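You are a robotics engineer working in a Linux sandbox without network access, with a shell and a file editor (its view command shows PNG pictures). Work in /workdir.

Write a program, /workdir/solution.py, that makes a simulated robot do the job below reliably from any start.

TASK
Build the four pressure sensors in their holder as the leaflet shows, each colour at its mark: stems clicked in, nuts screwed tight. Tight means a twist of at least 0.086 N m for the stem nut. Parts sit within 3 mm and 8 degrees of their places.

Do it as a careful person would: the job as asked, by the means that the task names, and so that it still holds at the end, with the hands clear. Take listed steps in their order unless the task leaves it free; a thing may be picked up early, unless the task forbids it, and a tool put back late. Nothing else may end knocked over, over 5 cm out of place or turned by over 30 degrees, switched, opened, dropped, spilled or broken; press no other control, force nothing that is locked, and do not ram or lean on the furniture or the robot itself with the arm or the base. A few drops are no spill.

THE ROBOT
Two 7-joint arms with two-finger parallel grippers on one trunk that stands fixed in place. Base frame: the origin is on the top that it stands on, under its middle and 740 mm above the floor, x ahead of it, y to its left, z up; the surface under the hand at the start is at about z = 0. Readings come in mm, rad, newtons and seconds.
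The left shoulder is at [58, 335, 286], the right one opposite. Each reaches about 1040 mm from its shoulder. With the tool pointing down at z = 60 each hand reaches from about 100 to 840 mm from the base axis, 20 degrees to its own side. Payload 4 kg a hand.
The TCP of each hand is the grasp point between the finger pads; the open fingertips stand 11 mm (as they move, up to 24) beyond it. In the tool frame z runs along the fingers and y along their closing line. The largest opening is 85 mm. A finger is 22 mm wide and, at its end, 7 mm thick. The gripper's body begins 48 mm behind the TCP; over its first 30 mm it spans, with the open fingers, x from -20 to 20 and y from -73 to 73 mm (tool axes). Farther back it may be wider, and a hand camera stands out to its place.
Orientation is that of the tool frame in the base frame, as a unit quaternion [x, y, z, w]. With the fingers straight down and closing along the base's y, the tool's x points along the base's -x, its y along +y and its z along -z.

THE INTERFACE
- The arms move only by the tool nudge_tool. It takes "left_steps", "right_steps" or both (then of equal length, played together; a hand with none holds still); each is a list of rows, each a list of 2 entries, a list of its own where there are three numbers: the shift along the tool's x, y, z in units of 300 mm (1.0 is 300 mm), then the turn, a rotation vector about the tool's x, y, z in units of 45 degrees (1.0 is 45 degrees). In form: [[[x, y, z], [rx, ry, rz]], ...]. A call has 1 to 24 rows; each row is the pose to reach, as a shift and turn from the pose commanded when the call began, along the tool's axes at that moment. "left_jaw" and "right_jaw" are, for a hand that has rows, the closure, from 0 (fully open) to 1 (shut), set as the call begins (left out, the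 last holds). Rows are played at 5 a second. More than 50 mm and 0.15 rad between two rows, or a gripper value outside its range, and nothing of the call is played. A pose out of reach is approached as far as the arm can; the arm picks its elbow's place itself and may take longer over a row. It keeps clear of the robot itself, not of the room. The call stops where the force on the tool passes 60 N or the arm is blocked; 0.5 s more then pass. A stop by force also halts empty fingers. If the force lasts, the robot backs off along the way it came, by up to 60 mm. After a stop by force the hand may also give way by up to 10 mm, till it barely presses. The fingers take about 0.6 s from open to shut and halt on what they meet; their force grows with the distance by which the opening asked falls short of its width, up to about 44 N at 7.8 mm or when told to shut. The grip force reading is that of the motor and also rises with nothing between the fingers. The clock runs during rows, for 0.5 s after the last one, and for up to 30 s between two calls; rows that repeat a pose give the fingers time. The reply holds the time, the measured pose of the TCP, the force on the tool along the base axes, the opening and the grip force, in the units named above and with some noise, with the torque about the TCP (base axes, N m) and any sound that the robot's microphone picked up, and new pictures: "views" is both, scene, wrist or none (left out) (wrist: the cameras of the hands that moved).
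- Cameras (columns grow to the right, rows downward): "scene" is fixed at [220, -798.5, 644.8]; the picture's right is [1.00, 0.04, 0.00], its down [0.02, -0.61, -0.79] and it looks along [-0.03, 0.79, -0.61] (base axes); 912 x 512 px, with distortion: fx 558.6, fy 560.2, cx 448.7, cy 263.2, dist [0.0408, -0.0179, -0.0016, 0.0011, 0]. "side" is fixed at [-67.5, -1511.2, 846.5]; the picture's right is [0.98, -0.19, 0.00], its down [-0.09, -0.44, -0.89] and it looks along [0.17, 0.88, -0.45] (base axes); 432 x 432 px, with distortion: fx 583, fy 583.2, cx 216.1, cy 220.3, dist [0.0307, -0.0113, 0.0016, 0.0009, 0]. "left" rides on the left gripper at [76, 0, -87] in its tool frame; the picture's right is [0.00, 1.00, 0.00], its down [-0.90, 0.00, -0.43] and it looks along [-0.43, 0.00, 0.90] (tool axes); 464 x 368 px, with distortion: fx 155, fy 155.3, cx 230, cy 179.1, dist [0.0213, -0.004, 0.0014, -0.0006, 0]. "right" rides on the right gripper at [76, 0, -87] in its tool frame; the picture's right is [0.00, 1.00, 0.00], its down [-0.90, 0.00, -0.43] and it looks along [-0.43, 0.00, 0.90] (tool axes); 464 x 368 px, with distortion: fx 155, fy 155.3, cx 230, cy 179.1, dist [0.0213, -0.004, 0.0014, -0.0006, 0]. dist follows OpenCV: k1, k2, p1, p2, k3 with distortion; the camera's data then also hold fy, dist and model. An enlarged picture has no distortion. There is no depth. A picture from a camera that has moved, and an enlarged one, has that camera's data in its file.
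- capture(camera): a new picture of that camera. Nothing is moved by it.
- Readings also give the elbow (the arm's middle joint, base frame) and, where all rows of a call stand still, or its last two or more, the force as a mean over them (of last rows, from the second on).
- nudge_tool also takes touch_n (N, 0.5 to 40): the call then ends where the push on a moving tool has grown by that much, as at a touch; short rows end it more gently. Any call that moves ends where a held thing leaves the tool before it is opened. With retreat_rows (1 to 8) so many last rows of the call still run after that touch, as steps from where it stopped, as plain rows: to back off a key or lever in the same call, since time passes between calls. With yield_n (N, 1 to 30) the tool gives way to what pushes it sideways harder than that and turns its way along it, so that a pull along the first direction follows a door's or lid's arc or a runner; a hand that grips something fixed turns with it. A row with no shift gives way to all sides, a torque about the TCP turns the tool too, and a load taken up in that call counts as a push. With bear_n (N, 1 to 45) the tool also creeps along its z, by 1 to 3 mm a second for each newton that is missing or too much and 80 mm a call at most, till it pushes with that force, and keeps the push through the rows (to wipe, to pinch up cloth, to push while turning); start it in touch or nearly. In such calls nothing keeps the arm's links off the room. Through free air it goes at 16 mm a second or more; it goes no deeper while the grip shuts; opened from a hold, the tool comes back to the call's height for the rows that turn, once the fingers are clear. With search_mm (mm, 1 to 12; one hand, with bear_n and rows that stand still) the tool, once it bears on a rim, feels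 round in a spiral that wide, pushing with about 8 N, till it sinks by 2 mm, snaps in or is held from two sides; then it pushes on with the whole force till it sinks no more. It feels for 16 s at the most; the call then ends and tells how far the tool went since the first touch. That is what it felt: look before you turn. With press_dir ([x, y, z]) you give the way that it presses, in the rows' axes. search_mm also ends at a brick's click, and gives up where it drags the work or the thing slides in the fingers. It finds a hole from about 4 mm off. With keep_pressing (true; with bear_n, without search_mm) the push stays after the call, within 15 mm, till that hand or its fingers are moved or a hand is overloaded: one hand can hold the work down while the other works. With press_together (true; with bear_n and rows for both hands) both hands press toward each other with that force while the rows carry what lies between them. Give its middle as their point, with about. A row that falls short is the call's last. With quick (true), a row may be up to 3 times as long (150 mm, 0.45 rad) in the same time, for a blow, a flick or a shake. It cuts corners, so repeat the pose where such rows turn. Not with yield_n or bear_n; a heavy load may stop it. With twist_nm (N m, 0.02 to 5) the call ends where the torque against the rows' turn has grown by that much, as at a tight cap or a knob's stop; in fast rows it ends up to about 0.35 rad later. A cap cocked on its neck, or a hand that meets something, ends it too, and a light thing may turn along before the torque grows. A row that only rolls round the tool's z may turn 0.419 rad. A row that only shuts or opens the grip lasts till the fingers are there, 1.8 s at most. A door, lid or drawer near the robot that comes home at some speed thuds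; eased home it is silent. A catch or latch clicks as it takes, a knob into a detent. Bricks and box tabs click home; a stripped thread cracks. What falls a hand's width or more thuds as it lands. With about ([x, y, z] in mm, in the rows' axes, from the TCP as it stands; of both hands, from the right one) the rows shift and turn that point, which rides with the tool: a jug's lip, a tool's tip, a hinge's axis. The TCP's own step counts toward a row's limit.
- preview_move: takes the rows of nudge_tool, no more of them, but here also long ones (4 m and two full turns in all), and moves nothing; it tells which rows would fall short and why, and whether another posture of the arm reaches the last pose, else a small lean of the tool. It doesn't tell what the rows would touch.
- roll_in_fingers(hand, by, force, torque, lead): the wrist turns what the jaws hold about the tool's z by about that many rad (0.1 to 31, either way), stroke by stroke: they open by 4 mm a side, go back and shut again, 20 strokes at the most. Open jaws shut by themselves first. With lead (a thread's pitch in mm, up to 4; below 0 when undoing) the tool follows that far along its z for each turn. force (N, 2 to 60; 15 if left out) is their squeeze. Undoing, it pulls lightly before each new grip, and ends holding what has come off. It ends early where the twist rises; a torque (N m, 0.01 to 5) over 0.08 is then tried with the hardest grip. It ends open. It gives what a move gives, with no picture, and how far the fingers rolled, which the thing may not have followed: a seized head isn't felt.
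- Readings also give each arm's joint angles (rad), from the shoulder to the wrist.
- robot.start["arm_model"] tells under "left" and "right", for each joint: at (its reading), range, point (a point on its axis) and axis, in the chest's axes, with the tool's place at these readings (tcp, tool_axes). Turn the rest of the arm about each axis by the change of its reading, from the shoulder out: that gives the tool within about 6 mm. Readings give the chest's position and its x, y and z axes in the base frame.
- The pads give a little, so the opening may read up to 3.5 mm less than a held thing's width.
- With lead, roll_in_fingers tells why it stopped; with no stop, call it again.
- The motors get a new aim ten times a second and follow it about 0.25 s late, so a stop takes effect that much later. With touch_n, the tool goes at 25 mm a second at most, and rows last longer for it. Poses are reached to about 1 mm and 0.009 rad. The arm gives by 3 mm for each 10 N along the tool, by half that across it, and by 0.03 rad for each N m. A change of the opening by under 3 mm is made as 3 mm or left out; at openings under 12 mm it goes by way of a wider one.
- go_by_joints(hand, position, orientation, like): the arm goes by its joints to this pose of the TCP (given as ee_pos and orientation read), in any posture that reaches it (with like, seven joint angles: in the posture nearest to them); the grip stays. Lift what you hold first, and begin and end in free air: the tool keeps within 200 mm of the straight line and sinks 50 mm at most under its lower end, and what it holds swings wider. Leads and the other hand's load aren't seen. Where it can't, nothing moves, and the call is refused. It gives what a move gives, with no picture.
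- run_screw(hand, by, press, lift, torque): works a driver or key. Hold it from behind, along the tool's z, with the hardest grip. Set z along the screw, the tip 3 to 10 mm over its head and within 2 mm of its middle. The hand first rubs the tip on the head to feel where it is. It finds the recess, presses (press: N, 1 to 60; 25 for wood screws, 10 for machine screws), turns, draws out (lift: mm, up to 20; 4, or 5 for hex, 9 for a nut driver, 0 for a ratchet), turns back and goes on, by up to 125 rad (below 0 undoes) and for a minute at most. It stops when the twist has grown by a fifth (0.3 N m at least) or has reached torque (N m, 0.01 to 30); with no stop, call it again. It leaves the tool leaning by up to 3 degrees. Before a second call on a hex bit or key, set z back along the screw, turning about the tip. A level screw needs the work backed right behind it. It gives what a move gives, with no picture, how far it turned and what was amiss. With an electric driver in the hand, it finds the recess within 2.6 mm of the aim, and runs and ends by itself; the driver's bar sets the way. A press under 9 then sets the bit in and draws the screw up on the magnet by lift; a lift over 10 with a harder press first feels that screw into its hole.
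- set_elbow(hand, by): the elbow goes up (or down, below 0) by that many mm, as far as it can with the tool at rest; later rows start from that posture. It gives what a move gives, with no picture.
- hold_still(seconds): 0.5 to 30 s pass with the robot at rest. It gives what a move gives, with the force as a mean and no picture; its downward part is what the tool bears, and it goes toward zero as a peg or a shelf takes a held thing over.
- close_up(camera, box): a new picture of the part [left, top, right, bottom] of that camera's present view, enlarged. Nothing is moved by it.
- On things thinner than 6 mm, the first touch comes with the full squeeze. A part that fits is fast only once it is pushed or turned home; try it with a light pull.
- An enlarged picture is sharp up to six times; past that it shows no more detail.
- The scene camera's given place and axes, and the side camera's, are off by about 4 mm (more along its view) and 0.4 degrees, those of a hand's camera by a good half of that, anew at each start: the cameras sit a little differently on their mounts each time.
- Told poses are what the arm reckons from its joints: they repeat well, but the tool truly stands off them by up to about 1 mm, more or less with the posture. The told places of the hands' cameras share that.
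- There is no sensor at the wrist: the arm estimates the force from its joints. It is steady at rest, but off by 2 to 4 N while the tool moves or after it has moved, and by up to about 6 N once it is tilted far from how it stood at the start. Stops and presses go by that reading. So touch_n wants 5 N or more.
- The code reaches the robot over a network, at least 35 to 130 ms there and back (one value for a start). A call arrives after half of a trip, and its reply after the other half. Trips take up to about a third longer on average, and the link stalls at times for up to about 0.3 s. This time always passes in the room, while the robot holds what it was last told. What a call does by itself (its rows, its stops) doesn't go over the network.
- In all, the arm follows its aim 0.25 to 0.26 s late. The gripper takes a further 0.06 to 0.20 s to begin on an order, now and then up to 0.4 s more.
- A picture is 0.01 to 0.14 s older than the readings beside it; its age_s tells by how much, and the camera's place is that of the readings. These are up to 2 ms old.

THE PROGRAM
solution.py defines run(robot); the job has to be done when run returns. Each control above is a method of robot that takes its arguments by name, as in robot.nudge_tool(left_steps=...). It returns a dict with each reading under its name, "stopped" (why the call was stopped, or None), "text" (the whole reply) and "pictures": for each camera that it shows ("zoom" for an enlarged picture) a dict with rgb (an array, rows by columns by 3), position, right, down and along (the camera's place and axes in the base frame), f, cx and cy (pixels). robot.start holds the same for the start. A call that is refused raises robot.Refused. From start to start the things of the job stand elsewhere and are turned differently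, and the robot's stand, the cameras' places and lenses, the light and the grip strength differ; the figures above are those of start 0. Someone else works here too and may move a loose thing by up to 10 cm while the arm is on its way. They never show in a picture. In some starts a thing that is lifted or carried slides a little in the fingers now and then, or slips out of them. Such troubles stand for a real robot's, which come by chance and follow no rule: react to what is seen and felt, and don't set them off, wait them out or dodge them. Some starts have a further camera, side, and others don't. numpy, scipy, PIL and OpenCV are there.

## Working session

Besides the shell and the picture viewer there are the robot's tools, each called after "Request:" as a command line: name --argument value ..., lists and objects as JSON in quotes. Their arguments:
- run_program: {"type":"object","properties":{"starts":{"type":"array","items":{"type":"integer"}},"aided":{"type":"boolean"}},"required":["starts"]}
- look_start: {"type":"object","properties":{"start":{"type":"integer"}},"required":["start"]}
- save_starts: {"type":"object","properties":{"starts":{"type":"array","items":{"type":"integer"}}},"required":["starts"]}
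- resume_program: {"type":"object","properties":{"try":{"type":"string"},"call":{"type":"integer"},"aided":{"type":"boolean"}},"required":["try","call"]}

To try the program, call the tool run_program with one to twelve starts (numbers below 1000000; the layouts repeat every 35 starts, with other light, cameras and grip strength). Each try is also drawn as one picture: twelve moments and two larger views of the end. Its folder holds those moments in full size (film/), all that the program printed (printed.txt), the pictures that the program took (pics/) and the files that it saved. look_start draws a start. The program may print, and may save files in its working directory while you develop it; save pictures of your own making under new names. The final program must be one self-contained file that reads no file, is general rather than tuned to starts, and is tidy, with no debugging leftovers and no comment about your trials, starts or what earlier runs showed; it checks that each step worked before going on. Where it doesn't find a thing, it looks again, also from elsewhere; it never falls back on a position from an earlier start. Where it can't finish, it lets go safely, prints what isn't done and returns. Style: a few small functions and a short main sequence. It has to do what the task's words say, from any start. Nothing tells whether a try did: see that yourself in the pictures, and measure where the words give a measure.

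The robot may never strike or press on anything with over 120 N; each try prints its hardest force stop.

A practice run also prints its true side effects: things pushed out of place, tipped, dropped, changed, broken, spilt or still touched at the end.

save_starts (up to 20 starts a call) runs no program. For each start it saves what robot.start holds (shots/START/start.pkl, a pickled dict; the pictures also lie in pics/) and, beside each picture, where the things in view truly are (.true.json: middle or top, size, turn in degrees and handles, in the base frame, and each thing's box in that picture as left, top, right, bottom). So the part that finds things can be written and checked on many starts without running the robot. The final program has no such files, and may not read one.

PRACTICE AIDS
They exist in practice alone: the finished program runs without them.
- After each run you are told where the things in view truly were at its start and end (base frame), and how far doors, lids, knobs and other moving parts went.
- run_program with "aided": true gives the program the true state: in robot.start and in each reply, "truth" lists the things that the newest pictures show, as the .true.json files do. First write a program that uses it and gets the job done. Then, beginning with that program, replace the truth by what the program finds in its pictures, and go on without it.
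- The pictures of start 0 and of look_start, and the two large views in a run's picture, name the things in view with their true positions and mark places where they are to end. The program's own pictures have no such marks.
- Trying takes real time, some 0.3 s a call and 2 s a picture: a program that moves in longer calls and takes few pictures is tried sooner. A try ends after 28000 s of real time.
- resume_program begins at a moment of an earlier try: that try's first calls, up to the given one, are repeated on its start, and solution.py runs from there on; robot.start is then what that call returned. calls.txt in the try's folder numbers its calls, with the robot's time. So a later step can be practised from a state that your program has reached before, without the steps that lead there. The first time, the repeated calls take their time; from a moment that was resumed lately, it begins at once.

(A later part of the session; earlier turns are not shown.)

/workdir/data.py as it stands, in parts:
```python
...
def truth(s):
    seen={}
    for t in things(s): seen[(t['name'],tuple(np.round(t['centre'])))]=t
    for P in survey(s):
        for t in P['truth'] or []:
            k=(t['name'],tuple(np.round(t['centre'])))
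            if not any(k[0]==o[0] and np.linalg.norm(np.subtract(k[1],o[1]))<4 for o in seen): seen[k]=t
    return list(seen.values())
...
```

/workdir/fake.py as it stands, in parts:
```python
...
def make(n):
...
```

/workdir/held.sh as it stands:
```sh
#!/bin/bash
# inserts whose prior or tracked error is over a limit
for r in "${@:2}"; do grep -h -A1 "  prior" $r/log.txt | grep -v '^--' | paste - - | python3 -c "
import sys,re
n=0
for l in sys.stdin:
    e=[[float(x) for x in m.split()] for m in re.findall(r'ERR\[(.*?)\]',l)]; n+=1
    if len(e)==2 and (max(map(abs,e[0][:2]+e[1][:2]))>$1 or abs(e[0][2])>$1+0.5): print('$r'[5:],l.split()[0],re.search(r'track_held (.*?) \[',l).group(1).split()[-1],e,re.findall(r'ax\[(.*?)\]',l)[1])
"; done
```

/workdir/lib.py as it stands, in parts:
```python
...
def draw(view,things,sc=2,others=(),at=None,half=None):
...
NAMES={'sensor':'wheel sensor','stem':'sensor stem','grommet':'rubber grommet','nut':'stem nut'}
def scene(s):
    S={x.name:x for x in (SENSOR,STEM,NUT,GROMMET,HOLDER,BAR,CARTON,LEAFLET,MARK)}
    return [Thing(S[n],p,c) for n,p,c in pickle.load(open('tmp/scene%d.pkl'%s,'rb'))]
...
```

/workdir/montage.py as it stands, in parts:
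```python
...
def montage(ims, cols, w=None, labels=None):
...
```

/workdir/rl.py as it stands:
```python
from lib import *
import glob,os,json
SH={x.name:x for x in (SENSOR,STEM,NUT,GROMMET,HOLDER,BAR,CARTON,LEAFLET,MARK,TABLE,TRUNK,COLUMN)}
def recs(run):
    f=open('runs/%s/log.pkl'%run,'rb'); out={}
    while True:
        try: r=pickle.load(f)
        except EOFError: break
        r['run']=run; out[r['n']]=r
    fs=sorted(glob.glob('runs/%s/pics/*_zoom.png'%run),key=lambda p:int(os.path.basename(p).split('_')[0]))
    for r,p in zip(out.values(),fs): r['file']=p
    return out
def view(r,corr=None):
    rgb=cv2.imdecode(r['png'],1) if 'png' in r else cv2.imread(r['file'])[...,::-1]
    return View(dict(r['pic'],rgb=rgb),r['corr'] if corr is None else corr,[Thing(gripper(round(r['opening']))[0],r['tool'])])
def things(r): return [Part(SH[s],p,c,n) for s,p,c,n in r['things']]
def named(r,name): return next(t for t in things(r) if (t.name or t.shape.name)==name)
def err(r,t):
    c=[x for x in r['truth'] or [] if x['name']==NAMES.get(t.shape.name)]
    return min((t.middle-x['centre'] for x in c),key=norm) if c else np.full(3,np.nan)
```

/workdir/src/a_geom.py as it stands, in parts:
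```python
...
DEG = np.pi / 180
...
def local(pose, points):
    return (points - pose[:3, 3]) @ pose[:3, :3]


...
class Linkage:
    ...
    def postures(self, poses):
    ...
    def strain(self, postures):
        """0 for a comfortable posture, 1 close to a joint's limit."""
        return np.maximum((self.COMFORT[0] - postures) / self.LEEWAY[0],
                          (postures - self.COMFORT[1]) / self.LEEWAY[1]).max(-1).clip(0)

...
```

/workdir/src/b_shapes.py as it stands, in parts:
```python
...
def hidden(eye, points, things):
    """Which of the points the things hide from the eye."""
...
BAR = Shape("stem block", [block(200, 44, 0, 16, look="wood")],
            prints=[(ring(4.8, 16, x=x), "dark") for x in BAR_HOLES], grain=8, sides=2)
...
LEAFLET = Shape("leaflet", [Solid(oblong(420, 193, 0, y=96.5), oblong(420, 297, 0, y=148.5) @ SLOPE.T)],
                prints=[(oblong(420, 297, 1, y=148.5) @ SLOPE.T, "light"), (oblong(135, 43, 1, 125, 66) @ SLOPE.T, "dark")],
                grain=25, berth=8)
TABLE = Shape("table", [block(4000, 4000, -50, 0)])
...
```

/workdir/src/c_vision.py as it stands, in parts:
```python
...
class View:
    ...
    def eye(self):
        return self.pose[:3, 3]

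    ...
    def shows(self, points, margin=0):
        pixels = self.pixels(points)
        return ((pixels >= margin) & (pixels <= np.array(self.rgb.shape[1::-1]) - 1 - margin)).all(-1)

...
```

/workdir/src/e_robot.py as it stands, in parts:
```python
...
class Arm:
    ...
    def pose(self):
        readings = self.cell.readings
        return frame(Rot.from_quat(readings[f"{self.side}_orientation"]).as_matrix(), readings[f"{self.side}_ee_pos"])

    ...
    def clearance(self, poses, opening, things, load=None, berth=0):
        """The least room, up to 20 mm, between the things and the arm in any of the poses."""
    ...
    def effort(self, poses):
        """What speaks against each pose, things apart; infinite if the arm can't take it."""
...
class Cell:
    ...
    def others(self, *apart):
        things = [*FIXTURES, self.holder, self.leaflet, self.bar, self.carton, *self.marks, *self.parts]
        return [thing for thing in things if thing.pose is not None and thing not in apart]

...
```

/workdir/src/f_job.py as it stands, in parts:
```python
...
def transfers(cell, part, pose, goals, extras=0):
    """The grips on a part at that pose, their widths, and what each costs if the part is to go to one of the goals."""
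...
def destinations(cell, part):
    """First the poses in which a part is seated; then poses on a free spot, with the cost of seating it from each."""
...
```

Request:
run_program --starts '[0,2,3,4,9,13,22,23]' --aided true

```text
start 0: the program ran to its end; ended at 882 s after 615 calls; force stops 0; side effects: none; picture: runs/020_start0/film.png
truly, at the start (base frame, mm): wheel sensor middle [261.0, 247.0, 9.0], turned 101.0 degrees; rubber grommet middle [398.0, 352.0, 5.0], turned -69.0 degrees; wheel sensor middle [154.0, 293.0, 9.0], turned 151.0 degrees; rubber grommet middle [254.0, 164.0, 5.0], turned -142.0 degrees; wheel sensor middle [395.0, 164.0, 9.0], turned 168.0 degrees; rubber grommet middle [178.0, -84.0, 5.0], turned 42.0 degrees; wheel sensor middle [382.0, 245.0, 9.0], turned 98.0 degrees; rubber grommet middle [403.0, -37.0, 5.0], turned -147.0 degrees; sensor stem middle [354.0, -312.0, 6.0], turned -159.0 degrees; stem nut middle [149.0, -172.0, 11.0], turned 149.0 degrees; sensor stem middle [388.0, -321.0, 6.0], turned 82.0 degrees; stem nut middle [239.0, -194.0, 11.0], turned 24.0 degrees; sensor stem middle [386.0, -142.0, 11.0], turned -41.0 degrees; stem nut middle [238.0, -381.0, 11.0], turned -50.0 degrees; sensor stem middle [277.0, -300.0, 6.0], turned -15.0 degrees; stem nut middle [257.0, -39.0, 11.0], turned -93.0 degrees
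truly, at the end (base frame, mm): wheel sensor middle [330.0, 125.0, 17.0], turned 90.0 degrees; rubber grommet middle [330.0, 126.0, 33.0], turned -122.0 degrees; wheel sensor middle [331.0, 55.0, 17.0], turned -90.0 degrees; rubber grommet middle [329.0, -85.0, 33.0], turned 174.0 degrees; wheel sensor middle [330.0, -16.0, 17.0], turned 90.0 degrees; rubber grommet middle [331.0, 56.0, 33.0], turned 64.0 degrees; wheel sensor middle [330.0, -85.0, 17.0], turned 90.0 degrees; rubber grommet middle [330.0, -16.0, 33.0], turned -100.0 degrees; sensor stem middle [330.0, 125.0, 43.0], turned -178.0 degrees; stem nut middle [330.0, 125.0, 54.0], turned -164.0 degrees; sensor stem middle [331.0, 55.0, 43.0], turned -88.0 degrees; stem nut middle [331.0, 55.0, 54.0], turned 134.0 degrees; sensor stem middle [330.0, -16.0, 43.0], turned -116.0 degrees; stem nut middle [330.0, -16.0, 54.0], turned -25.0 degrees; sensor stem middle [330.0, -85.0, 43.0], turned 179.0 degrees; stem nut middle [330.0, -85.0, 54.0], turned -90.0 degrees
not done: nothing
calls 615 sim 882 real 736 cpu 45 {'build_in': 29}

start 2: the program ran to its end; ended at 568 s after 479 calls; force stops 0; side effects: none; picture: runs/020_start2/film.png
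truly, at the start (base frame, mm): wheel sensor middle [333.0, -26.0, 9.0], turned 173.0 degrees; rubber grommet middle [660.0, -82.0, 5.0], turned -37.0 degrees; wheel sensor middle [144.0, -108.0, 9.0], turned -72.0 degrees; rubber grommet middle [490.0, -101.0, 5.0], turned -157.0 degrees; wheel sensor middle [275.0, 57.0, 9.0], turned 12.0 degrees; rubber grommet middle [577.0, -135.0, 5.0], turned 0.0 degrees; wheel sensor middle [205.0, 164.0, 9.0], turned -1.0 degrees; rubber grommet middle [462.0, 96.0, 5.0], turned -122.0 degrees; sensor stem middle [874.0, 114.0, 6.0], turned -101.0 degrees; stem nut middle [706.0, 83.0, 11.0], turned -19.0 degrees; sensor stem middle [946.0, 37.0, 6.0], turned 35.0 degrees; stem nut middle [786.0, -199.0, 11.0], turned 14.0 degrees; sensor stem middle [696.0, 8.0, 14.0], turned -17.0 degrees; stem nut middle [787.0, -115.0, 11.0], turned -158.0 degrees; sensor stem middle [789.0, 96.0, 6.0], turned 152.0 degrees; stem nut middle [708.0, -159.0, 11.0], turned -19.0 degrees
truly, at the end (base frame, mm): wheel sensor middle [425.0, 30.0, 17.0], turned 180.0 degrees; rubber grommet middle [660.0, -82.0, 5.0], turned -37.0 degrees; wheel sensor middle [495.0, 30.0, 17.0], turned 0.0 degrees; rubber grommet middle [490.0, -101.0, 5.0], turned -157.0 degrees; wheel sensor middle [565.0, 30.0, 17.0], turned 0.0 degrees; rubber grommet middle [577.0, -135.0, 5.0], turned 0.0 degrees; wheel sensor middle [634.0, 30.0, 17.0], turned 0.0 degrees; rubber grommet middle [462.0, 96.0, 5.0], turned -122.0 degrees; sensor stem middle [425.0, 30.0, 43.0], turned -1.0 degrees; stem nut middle [706.0, 83.0, 11.0], turned -19.0 degrees; sensor stem middle [946.0, 37.0, 6.0], turned 35.0 degrees; stem nut middle [786.0, -199.0, 11.0], turned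 14.0 degrees; sensor stem middle [565.0, 30.0, 43.0], turned -44.0 degrees; stem nut middle [787.0, -115.0, 11.0], turned -158.0 degrees; sensor stem middle [634.0, 31.0, 44.0], turned -101.0 degrees; stem nut middle [708.0, -159.0, 11.0], turned -19.0 degrees
red sensor: it slipped out of the fingers
red sensor: it slipped out of the fingers
yellow sensor's stem: no hand can get at it
blue sensor's stem: no hand can get there
yellow sensor's stem: no hand can get there
blue sensor's stem: no hand can get there
yellow sensor's stem: no hand can get there
blue sensor's stem: no hand can get there
yellow sensor's stem: no hand can get there
blue sensor's stem: no hand can get there
yellow sensor's stem: no hand can get there
blue sensor's stem: no hand can get there
CRASH SystemError: dev stop
calls 479 sim 544 real 561 cpu 61 {'reach_for': 16, 'pick': 17, 'build_in': 47}

start 3: the program ran to its end; ended at 895 s after 576 calls; force stops 0; side effects: none; picture: runs/020_start3/film.png
truly, at the start (base frame, mm): wheel sensor middle [212.0, 173.0, 9.0], turned 169.0 degrees; rubber grommet middle [293.0, -257.0, 5.0], turned -169.0 degrees; wheel sensor middle [287.0, 317.0, 9.0], turned -98.0 degrees; rubber grommet middle [202.0, 63.0, 5.0], turned 31.0 degrees; wheel sensor middle [284.0, -8.0, 9.0], turned -79.0 degrees; rubber grommet middle [503.0, 13.0, 5.0], turned -18.0 degrees; wheel sensor middle [451.0, 301.0, 9.0], turned 50.0 degrees; rubber grommet middle [257.0, -74.0, 5.0], turned -159.0 degrees; sensor stem middle [456.0, -376.0, 6.0], turned -16.0 degrees; stem nut middle [285.0, -320.0, 11.0], turned -133.0 degrees; sensor stem middle [438.0, -448.0, 6.0], turned -51.0 degrees; stem nut middle [295.0, -438.0, 11.0], turned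 37.0 degrees; sensor stem middle [412.0, -261.0, 11.0], turned -48.0 degrees; stem nut middle [421.0, -521.0, 11.0], turned -69.0 degrees; sensor stem middle [473.0, -325.0, 6.0], turned -87.0 degrees; stem nut middle [197.0, -130.0, 11.0], turned -167.0 degrees
truly, at the end (base frame, mm): wheel sensor middle [380.0, 25.0, 17.0], turned 90.0 degrees; rubber grommet middle [381.0, -185.0, 33.0], turned 124.0 degrees; wheel sensor middle [381.0, -46.0, 17.0], turned -90.0 degrees; rubber grommet middle [380.0, 25.0, 33.0], turned -40.0 degrees; wheel sensor middle [380.0, -115.0, 17.0], turned -90.0 degrees; rubber grommet middle [381.0, -46.0, 33.0], turned -24.0 degrees; wheel sensor middle [380.0, -186.0, 17.0], turned -90.0 degrees; rubber grommet middle [380.0, -115.0, 33.0], turned -135.0 degrees; sensor stem middle [380.0, 25.0, 43.0], turned 105.0 degrees; stem nut middle [380.0, 25.0, 54.0], turned -88.0 degrees; sensor stem middle [381.0, -46.0, 43.0], turned 166.0 degrees; stem nut middle [381.0, -46.0, 54.0], turned 0.0 degrees; sensor stem middle [380.0, -115.0, 43.0], turned 49.0 degrees; stem nut middle [380.0, -115.0, 54.0], turned -60.0 degrees; sensor stem middle [380.0, -186.0, 43.0], turned 48.0 degrees; stem nut middle [380.0, -186.0, 54.0], turned 176.0 degrees
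not done: nothing
calls 576 sim 895 real 738 cpu 42 {'build_in': 27}

start 4: the program ran to its end; ended at 504 s after 339 calls; force stops 0; side effects: none; picture: runs/020_start4/film.png
truly, at the start (base frame, mm): wheel sensor middle [261.0, 227.0, 9.0], turned -127.0 degrees; rubber grommet middle [304.0, 62.0, 5.0], turned 44.0 degrees; wheel sensor middle [398.0, 355.0, 9.0], turned 63.0 degrees; rubber grommet middle [468.0, 33.0, 5.0], turned 176.0 degrees; wheel sensor middle [464.0, 138.0, 9.0], turned 33.0 degrees; rubber grommet middle [480.0, 78.0, 5.0], turned -46.0 degrees; wheel sensor middle [530.0, 303.0, 9.0], turned 105.0 degrees; rubber grommet middle [463.0, -146.0, 5.0], turned -169.0 degrees; sensor stem middle [450.0, -378.0, 6.0], turned -105.0 degrees; stem nut middle [248.0, -364.0, 11.0], turned -62.0 degrees; sensor stem middle [496.0, -416.0, 6.0], turned 8.0 degrees; stem nut middle [198.0, -209.0, 11.0], turned -59.0 degrees; sensor stem middle [399.0, -222.0, 6.0], turned -110.0 degrees; stem nut middle [277.0, -310.0, 11.0], turned 22.0 degrees; sensor stem middle [450.0, -336.0, 6.0], turned -53.0 degrees; stem nut middle [233.0, -140.0, 11.0], turned 1.0 degrees
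truly, at the end (base frame, mm): wheel sensor middle [380.0, 74.0, 17.0], turned -90.0 degrees; rubber grommet middle [304.0, 62.0, 5.0], turned 44.0 degrees; wheel sensor middle [380.0, 5.0, 17.0], turned 90.0 degrees; rubber grommet middle [468.0, 33.0, 5.0], turned 176.0 degrees; wheel sensor middle [379.0, -66.0, 17.0], turned 90.0 degrees; rubber grommet middle [480.0, 78.0, 5.0], turned -46.0 degrees; wheel sensor middle [381.0, -135.0, 17.0], turned 90.0 degrees; rubber grommet middle [463.0, -146.0, 5.0], turned -169.0 degrees; sensor stem middle [380.0, 74.0, 43.0], turned -48.0 degrees; stem nut middle [248.0, -364.0, 11.0], turned -62.0 degrees; sensor stem middle [380.0, 5.0, 43.0], turned -45.0 degrees; stem nut middle [198.0, -209.0, 11.0], turned -59.0 degrees; sensor stem middle [379.0, -66.0, 44.0], turned 1.0 degrees; stem nut middle [277.0, -310.0, 11.0], turned 22.0 degrees; sensor stem middle [340.0, 219.0, 6.0], turned -130.0 degrees; stem nut middle [233.0, -140.0, 11.0], turned 1.0 degrees
yellow sensor: it is no longer there
red sensor's stem: it has not clicked
green sensor's stem: no hand can get there
blue sensor's stem: no hand can get there
green sensor's stem: no hand can get there
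blue sensor's stem: no hand can get there
green sensor's stem: no hand can get there
blue sensor's stem: no hand can get there
green sensor's stem: no hand can get there
blue sensor's stem: no hand can get there
green sensor's stem: no hand can get there
blue sensor's stem: no hand can get there
CRASH SystemError: dev stop
calls 339 sim 504 real 475 cpu 54 {'build_in': 38}

start 9: the program ran to its end; ended at 1106 s after 882 calls; force stops 0; side effects: none; picture: runs/020_start9/film.png
truly, at the start (base frame, mm): wheel sensor middle [186.0, 114.0, 9.0], turned -115.0 degrees; rubber grommet middle [90.0, 70.0, 5.0], turned -62.0 degrees; wheel sensor middle [343.0, 368.0, 9.0], turned 103.0 degrees; rubber grommet middle [519.0, -230.0, 5.0], turned -134.0 degrees; wheel sensor middle [378.0, 122.0, 9.0], turned -144.0 degrees; rubber grommet middle [323.0, 132.0, 5.0], turned -144.0 degrees; wheel sensor middle [345.0, 289.0, 9.0], turned -177.0 degrees; rubber grommet middle [308.0, -422.0, 5.0], turned -128.0 degrees; sensor stem middle [418.0, -406.0, 6.0], turned -134.0 degrees; stem nut middle [294.0, -308.0, 11.0], turned -138.0 degrees; sensor stem middle [407.0, -464.0, 6.0], turned -150.0 degrees; stem nut middle [219.0, -344.0, 11.0], turned -150.0 degrees; sensor stem middle [422.0, -242.0, 13.0], turned 143.0 degrees; stem nut middle [262.0, -363.0, 11.0], turned -62.0 degrees; sensor stem middle [405.0, -345.0, 6.0], turned 14.0 degrees; stem nut middle [300.0, -238.0, 11.0], turned 74.0 degrees
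truly, at the end (base frame, mm): wheel sensor middle [380.0, 25.0, 17.0], turned -90.0 degrees; rubber grommet middle [381.0, 25.0, 33.0], turned 20.0 degrees; wheel sensor middle [380.0, -46.0, 17.0], turned 90.0 degrees; rubber grommet middle [379.0, -116.0, 33.0], turned -106.0 degrees; wheel sensor middle [379.0, -116.0, 17.0], turned -90.0 degrees; rubber grommet middle [380.0, -45.0, 33.0], turned -151.0 degrees; wheel sensor middle [380.0, -185.0, 17.0], turned 90.0 degrees; rubber grommet middle [379.0, -185.0, 33.0], turned 151.0 degrees; sensor stem middle [380.0, 25.0, 43.0], turned -120.0 degrees; stem nut middle [380.0, 25.0, 54.0], turned 149.0 degrees; sensor stem middle [380.0, -46.0, 43.0], turned -86.0 degrees; stem nut middle [380.0, -46.0, 54.0], turned -151.0 degrees; sensor stem middle [379.0, -116.0, 43.0], turned 29.0 degrees; stem nut middle [379.0, -116.0, 54.0], turned -150.0 degrees; sensor stem middle [380.0, -185.0, 43.0], turned -165.0 degrees; stem nut middle [380.0, -185.0, 54.0], turned 71.0 degrees
yellow sensor's stem: there is no way to put it down
green sensor's stem: it has not clicked
blue sensor's stem: there is no way to put it down
not done: nothing
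calls 882 sim 1106 real 984 cpu 91 {'reach_for': 28, 'pick': 29, 'carry': 38, 'build_in': 76}

start 13: the program ran to its end; ended at 874 s after 652 calls; force stops 0; side effects: none; picture: runs/020_start13/film.png
truly, at the start (base frame, mm): wheel sensor middle [244.0, 105.0, 9.0], turned 55.0 degrees; rubber grommet middle [461.0, 263.0, 5.0], turned 84.0 degrees; wheel sensor middle [420.0, 313.0, 9.0], turned -111.0 degrees; rubber grommet middle [448.0, 43.0, 5.0], turned 151.0 degrees; wheel sensor middle [376.0, 142.0, 9.0], turned 158.0 degrees; rubber grommet middle [304.0, -68.0, 5.0], turned 136.0 degrees; wheel sensor middle [445.0, 180.0, 9.0], turned 124.0 degrees; rubber grommet middle [573.0, -360.0, 5.0], turned 42.0 degrees; sensor stem middle [430.0, -432.0, 6.0], turned -83.0 degrees; stem nut middle [307.0, -350.0, 11.0], turned 32.0 degrees; sensor stem middle [349.0, -527.0, 6.0], turned -120.0 degrees; stem nut middle [201.0, -415.0, 11.0], turned -5.0 degrees; sensor stem middle [407.0, -277.0, 6.0], turned 156.0 degrees; stem nut middle [267.0, -480.0, 11.0], turned -147.0 degrees; sensor stem middle [370.0, -345.0, 34.0], turned -90.0 degrees; stem nut middle [256.0, -223.0, 11.0], turned 18.0 degrees
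truly, at the end (base frame, mm): wheel sensor middle [380.0, 25.0, 17.0], turned 90.0 degrees; rubber grommet middle [461.0, 263.0, 5.0], turned 84.0 degrees; wheel sensor middle [380.0, -46.0, 17.0], turned -90.0 degrees; rubber grommet middle [380.0, 25.0, 33.0], turned -161.0 degrees; wheel sensor middle [380.0, -115.0, 17.0], turned 90.0 degrees; rubber grommet middle [380.0, -186.0, 33.0], turned 110.0 degrees; wheel sensor middle [380.0, -186.0, 17.0], turned 90.0 degrees; rubber grommet middle [573.0, -360.0, 5.0], turned 42.0 degrees; sensor stem middle [380.0, 25.0, 43.0], turned 107.0 degrees; stem nut middle [307.0, -350.0, 11.0], turned 32.0 degrees; sensor stem middle [380.0, -46.0, 43.0], turned -44.0 degrees; stem nut middle [201.0, -415.0, 11.0], turned -5.0 degrees; sensor stem middle [407.0, -277.0, 6.0], turned 156.0 degrees; stem nut middle [267.0, -480.0, 11.0], turned -147.0 degrees; sensor stem middle [380.0, -186.0, 43.0], turned -57.0 degrees; stem nut middle [256.0, -223.0, 11.0], turned 18.0 degrees
red sensor: it is no longer there
green sensor's stem: no hand can get at it
green sensor's stem: no hand can get at it
green sensor's stem: no hand can get at it
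green sensor's stem: no hand can get at it
green sensor's stem: no hand can get at it
green sensor's stem: no hand can get at it
green sensor's stem: no hand can get at it
green sensor's stem: no hand can get at it
yellow sensor's grommet: it is not to be seen
yellow sensor's grommet: it is not to be seen
yellow sensor's grommet: it is not to be seen
CRASH SystemError: dev stop
calls 652 sim 874 real 809 cpu 124 {'find_part': 17, 'survey': 18, 'reach_for': 91, 'pick': 91, 'build_in': 110}

start 22: the program ran to its end; ended at 930 s after 597 calls; force stops 0; side effects: none; picture: runs/020_start22/film.png
truly, at the start (base frame, mm): wheel sensor middle [271.0, 113.0, 9.0], turned -158.0 degrees; rubber grommet middle [204.0, -21.0, 5.0], turned -163.0 degrees; wheel sensor middle [355.0, 356.0, 9.0], turned 60.0 degrees; rubber grommet middle [247.0, 258.0, 5.0], turned 161.0 degrees; wheel sensor middle [557.0, 322.0, 9.0], turned 125.0 degrees; rubber grommet middle [222.0, -151.0, 5.0], turned 106.0 degrees; wheel sensor middle [500.0, 418.0, 9.0], turned 147.0 degrees; rubber grommet middle [475.0, 7.0, 5.0], turned 24.0 degrees; sensor stem middle [410.0, -263.0, 6.0], turned 161.0 degrees; stem nut middle [298.0, -135.0, 11.0], turned -17.0 degrees; sensor stem middle [358.0, -339.0, 6.0], turned -134.0 degrees; stem nut middle [266.0, -231.0, 11.0], turned -171.0 degrees; sensor stem middle [449.0, -135.0, 6.0], turned 143.0 degrees; stem nut middle [426.0, -414.0, 11.0], turned 98.0 degrees; sensor stem middle [452.0, -203.0, 6.0], turned -104.0 degrees; stem nut middle [187.0, -64.0, 11.0], turned 1.0 degrees
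truly, at the end (base frame, mm): wheel sensor middle [380.0, 174.0, 17.0], turned -90.0 degrees; rubber grommet middle [381.0, -36.0, 33.0], turned -180.0 degrees; wheel sensor middle [380.0, 105.0, 17.0], turned 90.0 degrees; rubber grommet middle [380.0, 106.0, 33.0], turned 137.0 degrees; wheel sensor middle [381.0, 35.0, 17.0], turned 90.0 degrees; rubber grommet middle [380.0, 174.0, 33.0], turned 90.0 degrees; wheel sensor middle [381.0, -36.0, 17.0], turned 90.0 degrees; rubber grommet middle [381.0, 34.0, 33.0], turned 33.0 degrees; sensor stem middle [380.0, 174.0, 43.0], turned 164.0 degrees; stem nut middle [380.0, 174.0, 54.0], turned 30.0 degrees; sensor stem middle [380.0, 105.0, 43.0], turned 148.0 degrees; stem nut middle [380.0, 105.0, 54.0], turned -134.0 degrees; sensor stem middle [381.0, 35.0, 43.0], turned 119.0 degrees; stem nut middle [381.0, 35.0, 54.0], turned 135.0 degrees; sensor stem middle [381.0, -36.0, 43.0], turned -119.0 degrees; stem nut middle [381.0, -36.0, 54.0], turned 31.0 degrees
not done: nothing
calls 597 sim 930 real 772 cpu 47 {'build_in': 31}

start 23: the program ran to its end; ended at 453 s after 322 calls; force stops 0; side effects: none; picture: runs/020_start23/film.png
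truly, at the start (base frame, mm): wheel sensor middle [265.0, 171.0, 9.0], turned -66.0 degrees; rubber grommet middle [238.0, -3.0, 5.0], turned -52.0 degrees; wheel sensor middle [230.0, 299.0, 9.0], turned -111.0 degrees; rubber grommet middle [407.0, 212.0, 5.0], turned -81.0 degrees; wheel sensor middle [269.0, 95.0, 9.0], turned -152.0 degrees; rubber grommet middle [215.0, 111.0, 5.0], turned -90.0 degrees; wheel sensor middle [346.0, 261.0, 9.0], turned -31.0 degrees; rubber grommet middle [447.0, 47.0, 5.0], turned -21.0 degrees; sensor stem middle [410.0, -324.0, 6.0], turned -35.0 degrees; stem nut middle [239.0, -257.0, 11.0], turned 0.0 degrees; sensor stem middle [291.0, -424.0, 6.0], turned 1.0 degrees; stem nut middle [228.0, -206.0, 11.0], turned 61.0 degrees; sensor stem middle [441.0, -215.0, 6.0], turned 125.0 degrees; stem nut middle [132.0, -424.0, 11.0], turned -60.0 degrees; sensor stem middle [425.0, -264.0, 6.0], turned 63.0 degrees; stem nut middle [261.0, -166.0, 11.0], turned -148.0 degrees
truly, at the end (base frame, mm): wheel sensor middle [380.0, 74.0, 17.0], turned -90.0 degrees; rubber grommet middle [238.0, -3.0, 5.0], turned -52.0 degrees; wheel sensor middle [380.0, 5.0, 17.0], turned 90.0 degrees; rubber grommet middle [407.0, 212.0, 5.0], turned -81.0 degrees; wheel sensor middle [380.0, -66.0, 17.0], turned -90.0 degrees; rubber grommet middle [215.0, 111.0, 5.0], turned -90.0 degrees; wheel sensor middle [380.0, -135.0, 17.0], turned -90.0 degrees; rubber grommet middle [447.0, 47.0, 5.0], turned -21.0 degrees; sensor stem middle [380.0, 74.0, 44.0], turned 135.0 degrees; stem nut middle [239.0, -257.0, 11.0], turned 0.0 degrees; sensor stem middle [291.0, -424.0, 6.0], turned 1.0 degrees; stem nut middle [228.0, -206.0, 11.0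], turned 61.0 degrees; sensor stem middle [279.0, -40.0, 6.0], turned -171.0 degrees; stem nut middle [132.0, -424.0, 11.0], turned -60.0 degrees; sensor stem middle [259.0, 161.0, 6.0], turned -100.0 degrees; stem nut middle [261.0, -166.0, 11.0], turned -148.0 degrees
yellow sensor's stem: it is not to be seen
red sensor's stem: no hand can get there
yellow sensor's stem: no hand can get there
green sensor's stem: no hand can get there
blue sensor's stem: no hand can get there
red sensor's stem: no hand can get there
yellow sensor's stem: no hand can get there
green sensor's stem: no hand can get there
blue sensor's stem: no hand can get there
red sensor's stem: no hand can get there
yellow sensor's stem: no hand can get there
green sensor's stem: no hand can get there
CRASH SystemError: dev stop
calls 322 sim 453 real 433 cpu 57 {'survey': 19, 'build_in': 41}
```

```bash
cd /workdir && for s in 2 4 23; do ./tb 020_start$s "TROUBLE no hand can get there" 22 0 1 210 | grep -v -E "track|prior|insert" | awk '!/preview/ || ++n<3' | tail -11; echo; done
```

```text
 355 532.4 . nudge l 3 [628.6 16.4 72. ] F [0.7 -0.7 2. ] Tz 0.28 o9.6 g29 
 356 534.4 . nudge l 11 {touch_n: 6} [628.7 16.2 68. ] F [-0.2 -1.2 2. ] Tz 0.42 o9.6 g29 TOUCH7
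 357 536.3 . nudge l 9 {touch_n: 12} [628.4 16.5 68.1] F [0.7 -1.3 1.5] Tz 0.26 o9.6 g29 TOUCH7
 358 542.4 . nudge l 2 {bear_n: 10, search_mm: 4} [626.5 15. 59.7] F [-0.5 -1.4 3.1] Tz 0.18 o9.6 g28 the left tool went since the first touch: [-2.6, -1.1, -8.3] | stopped in row 2 (left hand): it sank and bea
 359 543.8 . nudge l 3 {left_jaw: 0.76} [626.5 15. 59.8] F [-0.2 -0.9 1.6] Tz 0.18 o20.4 g0 
 359 543.8 > press blue sensors stem
 359 543.8 > stand_over blue sensors stem
 360 543.8 . preview left hand would fall short: row 8, 9, 10, 11, 12, 13, 14, 15, 16 (row 8: joint 4, 6 at its end (1 is at the shoulder); short by 11.0 mm and 0.0 rad; another posture of the arm reaches the l
 361 543.8 . preview left hand would fall short: row 7, 8, 9, 10, 11, 12, 13, 14, 15, 16, 17, 18, 19 (row 7: joint 4, 6 at its end (1 is at the shoulder); short by 36.0 mm and 0.0 rad; another posture of the ar
 371 543.8 TROUBLE no hand can get there

 333 495.4 . nudge l 6 [362.7 -81.2 80.6] F [1.2 4.4 0.1] Tz 0.12 o9.6 g33 
 334 497.1 . set_e l 0 {by: 300} [363.1 -80.2 80.5] F [-0.2 4. -0.9] Tz 0.03 o9.6 g32 
 334 497.1 < carry [378.8 -65.7 16. ],True 
 334 497.1 tilt 60 q [1.5 1.16 0.25 1.2 0.62 1.47 -2.4 ]
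 336 498.3 . nudge l 3 [363.3 -81.1 65.1] F [2.5 2.4 -1.5] Tz 0.44 o9.6 g32 
 337 500.2 . nudge l 10 {touch_n: 6} [363.6 -81.6 57.3] F [-0.8 5.5 0. ] Tz -0.18 o9.6 g33 TOUCH7
 338 501.9 . nudge l 6 {touch_n: 12} [363.6 -81.7 51.4] F [1.2 3.4 6. ] Tz 0.32 o9.6 g33 
 339 503.9 . nudge l 3 {left_jaw: 0.76} [363.5 -81.7 51.4] F [1.3 3.3 1.7] Tz 0.29 o20.4 g0 
 339 503.9 > press green sensors stem
 339 503.9 > stand_over green sensors stem
 339 503.9 TROUBLE no hand can get there

 316 444.2 . nudge r 24 [353.9 82. 80.8] F [-1.2 0.7 1.5] Tz -0.19 o9.6 g30 
 317 446.2 . nudge r 5 [362.1 85. 80.5] F [-1.8 0.9 0. ] Tz -0.03 o9.6 g30 
 318 447.7 . set_e r 0 {by: 300} [362. 85.2 80.8] F [-0.7 0.8 0.1] Tz -0.23 o9.6 g29 
 318 447.7 < carry [380.1 74.6 16. ],True 
 318 447.7 tilt 60 q [1.58 1.07 0.26 1.45 0.76 1.24 -2.43]
 320 449.1 . nudge r 3 [361.3 86.1 66. ] F [-3.1 0.7 -1.3] Tz 0.03 o9.6 g30 
 321 451.6 . nudge r 10 {touch_n: 6} [361.8 85.2 52.8] F [-2.7 -0.4 1.7] Tz 0.18 o9.6 g30 TOUCH10
 322 453.0 . nudge r 3 {right_jaw: 0.76} [361.8 85.2 52.7] F [-2.6 -0.5 0.6] Tz 0.18 o20.3 g0 
 322 453.0 > press red sensors stem
 322 453.0 > stand_over red sensors stem
 322 453.0 TROUBLE no hand can get there
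```

```bash
cd /workdir && ./tb 020_start4 "not clicked" 18 14 1 130 | grep -E "nudge|TROUB"; echo; ./tb 020_start9 "not clicked" 18 14 1 130 | grep -E "nudge|TROUB"; echo; ./tb 020_start9 "no way" 42 3 1 220 | awk '!/preview/ || ++n<3' | tail -12;  ./held.sh 2.2 runs/020* | grep -v "grommet \[\[-\?[01]\.[0-9], -\?[01]\.[0-9], -\?[012]\."
```

```text
 230 309.6 . nudge r 3 [391.2 55.6 66.5] F [-1.1 1.3 1.6] Tz -0.19 o9.6 g32 
 231 312.1 . nudge r 10 {touch_n: 6} [390.9 55.8 52.4] F [-1.6 1.2 6. ] Tz -0.05 o9.6 g33 
 232 313.9 . nudge r 3 {right_jaw: 0.76} [391. 55.7 52.4] F [-1. 1.9 0.8] Tz -0.08 o20.4 g0 
 234 318.3 . nudge r 19 [380.6 75.3 107.6] F [-1. 3.4 -1.1] Tz -0.11 o20.4 g0 
 235 319.6 . nudge r 3 {right_jaw: 1.0} [380.6 75.3 107.5] F [-0.9 3.1 -0.9] Tz -0.11 o0.0 g24 
 237 320.9 . nudge r 3 [380.8 74.7 100.4] F [0.4 2.6 -0.8] Tz 0.08 o0.0 g23 
 238 322.9 . nudge r 8 {touch_n: 6} [381.3 75.3 95.1] F [0.6 2. -0.4] Tz -0.13 o0.0 g23 TOUCH7
 239 325.4 . nudge r 12 {touch_n: 22} [382.9 78. 95.5] F [-0.4 1. 0.8] Tz -0.18 o0.0 g23 TOUCH10
 240 328.4 . nudge r 12 {touch_n: 40} [384.5 78.7 94.3] F [-1.4 -0.4 29.1] Tz -0.15 o0.0 g23 
 241 329.5 . nudge r 3 [380.6 74.5 99.5] F [1.1 1.4 -1.9] Tz -0.04 o0.0 g23 
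 241 329.5 TROUBLE it has not clicked
 243 333.7 . nudge r 18 [487.9 -477.3 118.6] F [1. 2.9 -1.2] Tz -0.09 o0.0 g24 
 246 336.5 . nudge r 4 [554. -438.6 120.1] F [0. 1.6 -1.3] Tz -0.04 o0.0 g24 
 249 340.9 . nudge r 16 [504.2 -429.8 62.3] F [-1.2 2.5 0.5] Tz -0.07 o0.0 g24 
 250 342.5 . nudge r 3 {right_jaw: 0.78} [504.1 -429.8 62.2] F [-1.2 2.5 0.6] Tz -0.08 o18.8 g0 

 391 439.6 . nudge l 3 [394.4 -101.4 72. ] F [-0.9 1.4 1.5] Tz -0.03 o9.6 g44 
 392 441.3 . nudge l 10 {touch_n: 6} [394.8 -101.9 67.9] F [-1.3 1.8 -0.2] Tz 0.22 o9.6 g44 TOUCH5
 393 443.0 . nudge l 8 {touch_n: 12} [394.6 -101.2 67. ] F [-0.7 0.7 1.4] Tz -0.12 o9.6 g44 TOUCH6
 394 446.3 . nudge l 2 {bear_n: 10, search_mm: 4} [394.1 -100.9 60.3] F [-0.7 0.9 1.4] Tz 0.09 o9.6 g44 the left tool went since t
 395 447.9 . nudge l 3 {left_jaw: 0.76} [394.1 -101. 60.3] F [-0.8 0.6 0.3] Tz 0.11 o20.4 g0 
 397 451.8 . nudge l 16 [378.8 -116.8 109.5] F [0.1 0.7 0.6] Tz 0.21 o20.4 g0 
 399 454.6 . nudge l 3 {left_jaw: 1.0} [379.2 -116.1 109.3] F [-1.9 0.3 -0.5] Tz 0.09 o0.0 g33 
 401 456.0 . nudge l 3 [377.8 -116.3 101.1] F [-1.6 -0.5 1.2] Tz 0.13 o0.0 g32 
 402 458.1 . nudge l 8 {touch_n: 6} [378.6 -117. 95.1] F [-0.7 0.1 0.6] Tz -0.03 o0.0 g34 TOUCH7
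 403 460.6 . nudge l 12 {touch_n: 22} [380.7 -119. 95.6] F [-2.7 2.4 2.8] Tz -0.05 o0.0 g33 TOUCH10
 404 463.6 . nudge l 12 {touch_n: 40} [382. -119.4 94.2] F [-3.4 3.6 31.7] Tz 0.25 o0.0 g34 
 405 464.8 . nudge l 3 [379. -115.6 99.1] F [-1. -0.1 0.8] Tz -0.01 o0.0 g33 
 405 464.8 TROUBLE it has not clicked
 407 469.3 . nudge l 17 [531. 334.5 362.5] F [-1.9 -0.7 0.7] Tz 0.14 o0.0 g33 
 409 472.4 . nudge r 12 [356.4 -307.1 119.6] F [0.8 1.3 0.4] Tz 0.42 o65.2 g0 
 412 475.0 . nudge r 4 [356.9 -383.4 119.8] F [2. 2.2 1.2] Tz 0.13 o65.2 g0 
 415 483.6 . nudge r 7 [412.6 -345.4 60.5] F [-0.1 0.6 1.5] Tz 0.01 o65.2 g0 

 321 371.3 . preview right hand would fall short: row 13, 14, 15, 16, 17, 18, 19 (row 13: joint 1, 7 at its end (1 is at the shoulder); short by 8.0 mm and 0.035 rad; another posture of the arm reaches the last pose)
 322 371.3 . preview right hand would fall short: row 16, 17, 18, 19, 20, 21, 22 (row 16: joint 1, 7 at its end (1 is at the shoulder); short by 16.0 mm and 0.052 rad; another posture of the arm reaches the last pose)
 362 371.3 TROUBLE there is no way to put it down
 362 371.3 > carry 
 364 391.5 . nudge r 24 [477. -397.8 41.6] F [1.1 1.5 0.6] Tz 0.31 o54.0 g43 
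 365 392.3 . nudge r 1 [477.2 -398.1 41.9] F [1.6 1.9 1.4] Tz 0.24 o54.0 g43 
020_start0 269 stem [[0.4, -0.7, 0.1], [3.1, 8.2, -4.5]] 0.01 0.02 1.  
020_start13 142 sensor [[-2.6, -0.5, 0.3], [-1.3, -0.8, 1.3]] 1.   0.   0.01
020_start2 137 sensor [[1.1, 2.5, 0.0], [1.2, 1.4, 1.8]] -0.01  1.   -0.01
020_start2 165 sensor [[-0.1, 0.0, 2.9], [-0.3, 1.1, 1.8]]  0.    1.   -0.02
020_start22 426 grommet [[-0.5, -0.5, -4.0], [0.6, -5.1, 7.6]] -0.03  0.1   0.99
020_start22 533 nut [[0.2, -0.4, 0.0], [8.5, -0.2, -6.2]] 0.36 0.   0.93
020_start22 592 nut [[-0.3, -0.4, -0.1], [10.0, -1.4, -9.1]] -0.51 -0.    0.86
020_start3 279 stem [[0.4, 0.6, 2.8], [4.5, 3.6, -0.1]] -0.16 -0.09  0.98
020_start4 259 stem [[0.3, 0.1, 1.4], [-9.5, 5.4, -2.2]] -0.45  0.25  0.86
020_start9 838 nut [[0.7, 0.7, -0.5], [2.8, 4.3, -3.4]] -0.18 -0.3   0.94
```

```bash
cd /workdir && ./tb 020_start23 "TROUBLE it is not" 22 0 1 150 | grep -v nudge; ./tb 020_start9 "no way" 60 0 1 220 | grep -E "tilt|reach_for" | tail -2; grep -A14 -E "build_in red sensor's stem" runs/020_start4/log.txt | tail -8 | sed 's/  */ /g' | cut -c1-120; cat > tmp/a.py <<'EOF'
from rl import *
ims=[];lab=[]
for run,name in (('020_start13',"green sensor's stem"),('020_start23',"yellow sensor's stem"),('020_start2',"yellow sensor's stem"),('020_start9',"yellow sensor's stem")):
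    R=[r for r in recs(run).values() if r['fn'] and r['fn'][-1]=='inspect:'+name]
    for r in R[:2]:
        T=[t for t in things(r) if t.shape not in (TABLE,LEAFLET)]; ims.append(draw(view(r),T,1)); lab.append('%s %d %s'%(run[9:],r['n'],view(r).eye.round()))
cv2.imwrite('tmp/m.png',montage(ims,4,380,lab))
EOF
python3 - < tmp/a.py
```

```text
 209 298.4 > carry 
 211 304.5 < carry [246.6 83.3 9.2],False cpu1.8
 211 304.5 tilt 0 q [0.94 0.69 -0.23 1.88 0.26 0.59 -0.81]
 213 309.2 > build_in yellow sensors stem
 213 309.2 > survey 
 257 336.6 < find_part yellow sensors stem 0.49,[676.7 -485. 9.2] [702. -493.9 6.4] ax[0.94 -0.33 -0.1 ] ERR[277. -229.9 0.4] 
 257 336.6 > inspect yellow sensors stem
 264 346.6 < find_part yellow sensors stem 0.00, None 
 264 346.6 < inspect yellow sensors stem False 
 264 346.6 TROUBLE it is not to be seen
 312 457.7 < stand_over red sensor's stem right,[380.2 73.8 94. ] 
 312 457.7 tilt 0 q [ 0.8 0.71 -0.16 1.54 0.13 0.9 0.82]
 313 459.6 . nudge r 8 {'touch_n': 6} [380.6 74.7 95.3] F [0.4 2.1 0.6] Tz -0.06 o0.0 g23 stopped in row 7 (right hand):
 314 462.1 . nudge r 12 {'touch_n': 22} [382.2 78.2 95.4] F [1. 0.6 1.5] Tz -0.15 o0.0 g24 stopped in row 10 (right hand
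 315 465.1 . nudge r 12 {'touch_n': 40} [382.6 79. 93.7] F [-2. 0.5 30.5] Tz -0.10 o0.0 g24 heard: snap
 316 466.2 . nudge r 3 [380.1 73.2 99.6] F [-0.5 2. -1.2] Tz -0.11 o0.0 g24 
 316 466.2 > build_in green sensor's stem
 316 466.2 > inspect green sensor's stem
```

View /workdir/tmp/m.png

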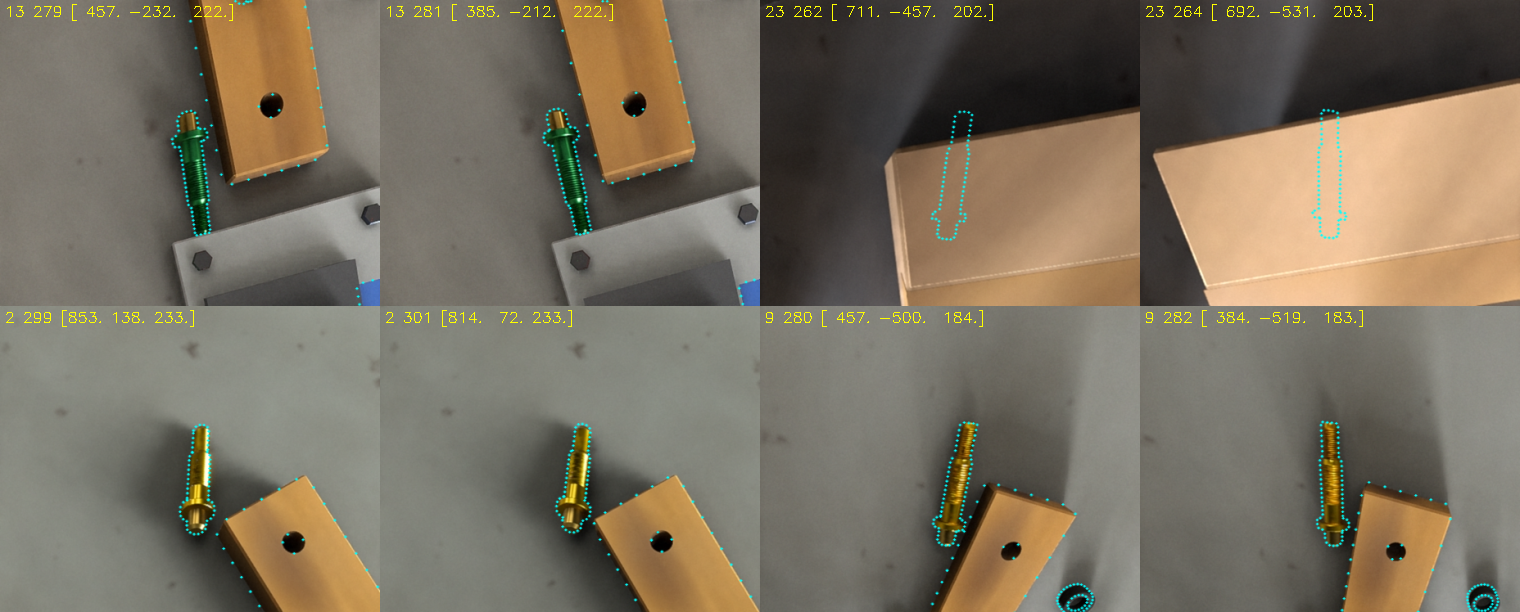

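```bash
cd /workdir && cat >> fake.py <<'EOF'
def from_rec(run,n):
    import rl
    R=rl.recs(run); r=R[min(k for k in R if k>=n)]; c=make(int(run[9:])%35)
    for s,p,col,name in r['things']:
        for x in (c.holder,c.leaflet,c.bar,c.carton):
            if x.shape.name==s: x.pose=p
        for x in c.parts:
            if name and x.name==name.replace("sensor's ",''): x.pose=p
    return c,{p.name:p for p in c.parts}
EOF
cat > tmp/a.py <<'EOF'
from fake import *
from rl import *
P=[]
for s in range(35):
    h=scene(s)[0]; P+=[(*local(h.pose,np.array(t['centre'],float))[:2],*t['centre'][:2]) for t in truth(s) if t['name'] in NAMES.values()]
P=np.array(P); print(np.quantile(P,[0,.01,.05,.95,.99,1],axis=0))
c,N=from_rec('020_start2',303); p=N['yellow stem']; print(p.middle,p.pose[:3,2])
for seated,goals,extras in destinations(c,p):
    g,w,(opt,costs,pen)=transfers(c,p,p.pose,goals,extras)
    for k,a in enumerate(c.arms):
        st=a.links.strain(a.links.postures(opt)).max(1); ok=np.flatnonzero(np.isfinite(a.effort(opt).max(1)+costs[k])); print(seated,a.side,len(opt),len(ok),np.sort(st)[:3],a.links.postures(opt)[st.argmin(),1])
        print([(w[i],round(np.arccos(-opt[i,1,2,2])/DEG),round(a.clearance(opt[i,1],w[i]+4,c.others(p)),1)) for i in ok[:12]])
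        if len(ok): print({repr(t):round(a.clearance(opt[ok[0],1],w[ok[0]]+4,[t]),1) for t in c.others(p) if a.clearance(opt[ok[0],1],w[ok[0]]+4,[t])<10})
R=recs('020_start23'); ims=[]
for r in R.values():
    v=view(r); q=np.array([291,-424,6.])
    if r['fn'] and 'survey' in r['fn'][-1] and v.f>200 and v.shows(q): ims.append(draw(v,[t for t in things(r) if t.shape is BAR],2,at=q,half=110)); print(r['n'],v.eye,v.hidden(q[None]))
cv2.imwrite('tmp/m.png',montage(ims,6))
EOF
python3 - < tmp/a.py; grep "find_part yellow sensor's stem" runs/020_start23/log.txt | cut -c1-200
```

```text
[[-447.94 -295.73   60.   -581.  ]
 [-395.97 -262.97   87.   -522.23]
 [-340.03 -229.16  136.   -464.05]
 [ 397.45   95.76  557.1   301.1 ]
 [ 442.06  140.99  864.69  401.48]
 [ 498.8   193.5   946.    495.  ]]
[946.24  38.95   6.4 ] [ 0.82 -0.56 -0.1 ]
True left 5370 0 [0.17 0.17 0.18] [-0.22  1.41  0.64 -1.05  0.35 -1.89]
[]
True right 5370 0 [0.6  0.6  0.64] [ 0.25  1.55  0.42  1.2   0.49 -1.45]
[]
False left 5370 1 [0.17 0.17 0.18] [-0.22  1.41  0.64 -1.05  0.35 -1.89]
[(np.float64(16.0), 39, np.float64(-15.9))]
{'dark table': np.float64(2.1), 'dark leaflet': np.float64(-15.9), 'dark stem block': np.float64(-6.9), 'blue stem': np.float64(7.0)}
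False right 5370 3 [0.6  0.6  0.64] [ 0.25  1.55  0.42  1.2   0.49 -1.45]
[(np.float64(54.4), 59, np.float64(-3.8)), (np.float64(54.4), 59, np.float64(-1.5)), (np.float64(54.4), 61, np.float64(-9.2))]
{'dark table': np.float64(1.3), 'dark stem block': np.float64(-3.8)}
False left 5370 1 [0.17 0.17 0.18] [-0.22  1.41  0.64 -1.05  0.35 -1.89]
[(np.float64(16.0), 39, np.float64(-15.9))]
{'dark table': np.float64(2.1), 'dark leaflet': np.float64(-15.9), 'dark stem block': np.float64(-6.9), 'blue stem': np.float64(7.0)}
False right 5370 3 [0.6  0.6  0.64] [ 0.25  1.55  0.42  1.2   0.49 -1.45]
[(np.float64(54.4), 59, np.float64(-3.8)), (np.float64(54.4), 59, np.float64(-1.5)), (np.float64(54.4), 61, np.float64(-9.2))]
{'dark table': np.float64(1.3), 'dark stem block': np.float64(-3.8)}
50 [212.76 -37.55 436.5 ] [False]
63 [ 270.96 -253.06  452.6 ] [False]
64 [ 270.96 -253.06  452.6 ] [False]
70 [ 274.26 -201.15  387.05] [False]
247 [ 268.37 -253.15  451.3 ] [False]
248 [ 268.37 -253.15  451.4 ] [False]
256 [ 396.13 -242.38  453.  ] [False]
257 [ 396.03 -242.38  453.  ] [False]
  73   74.7   < find_part yellow sensor's stem 0.00, None 
 257  336.6     < find_part yellow sensor's stem 0.49,[ 676.7 -485.     9.2] [ 702.  -493.9    6.4] ax[ 0.94 -0.33 -0.1 ] ERR[ 277.  -229.9    0.4] 
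 264  346.6     < find_part yellow sensor's stem 0.00, None 
```

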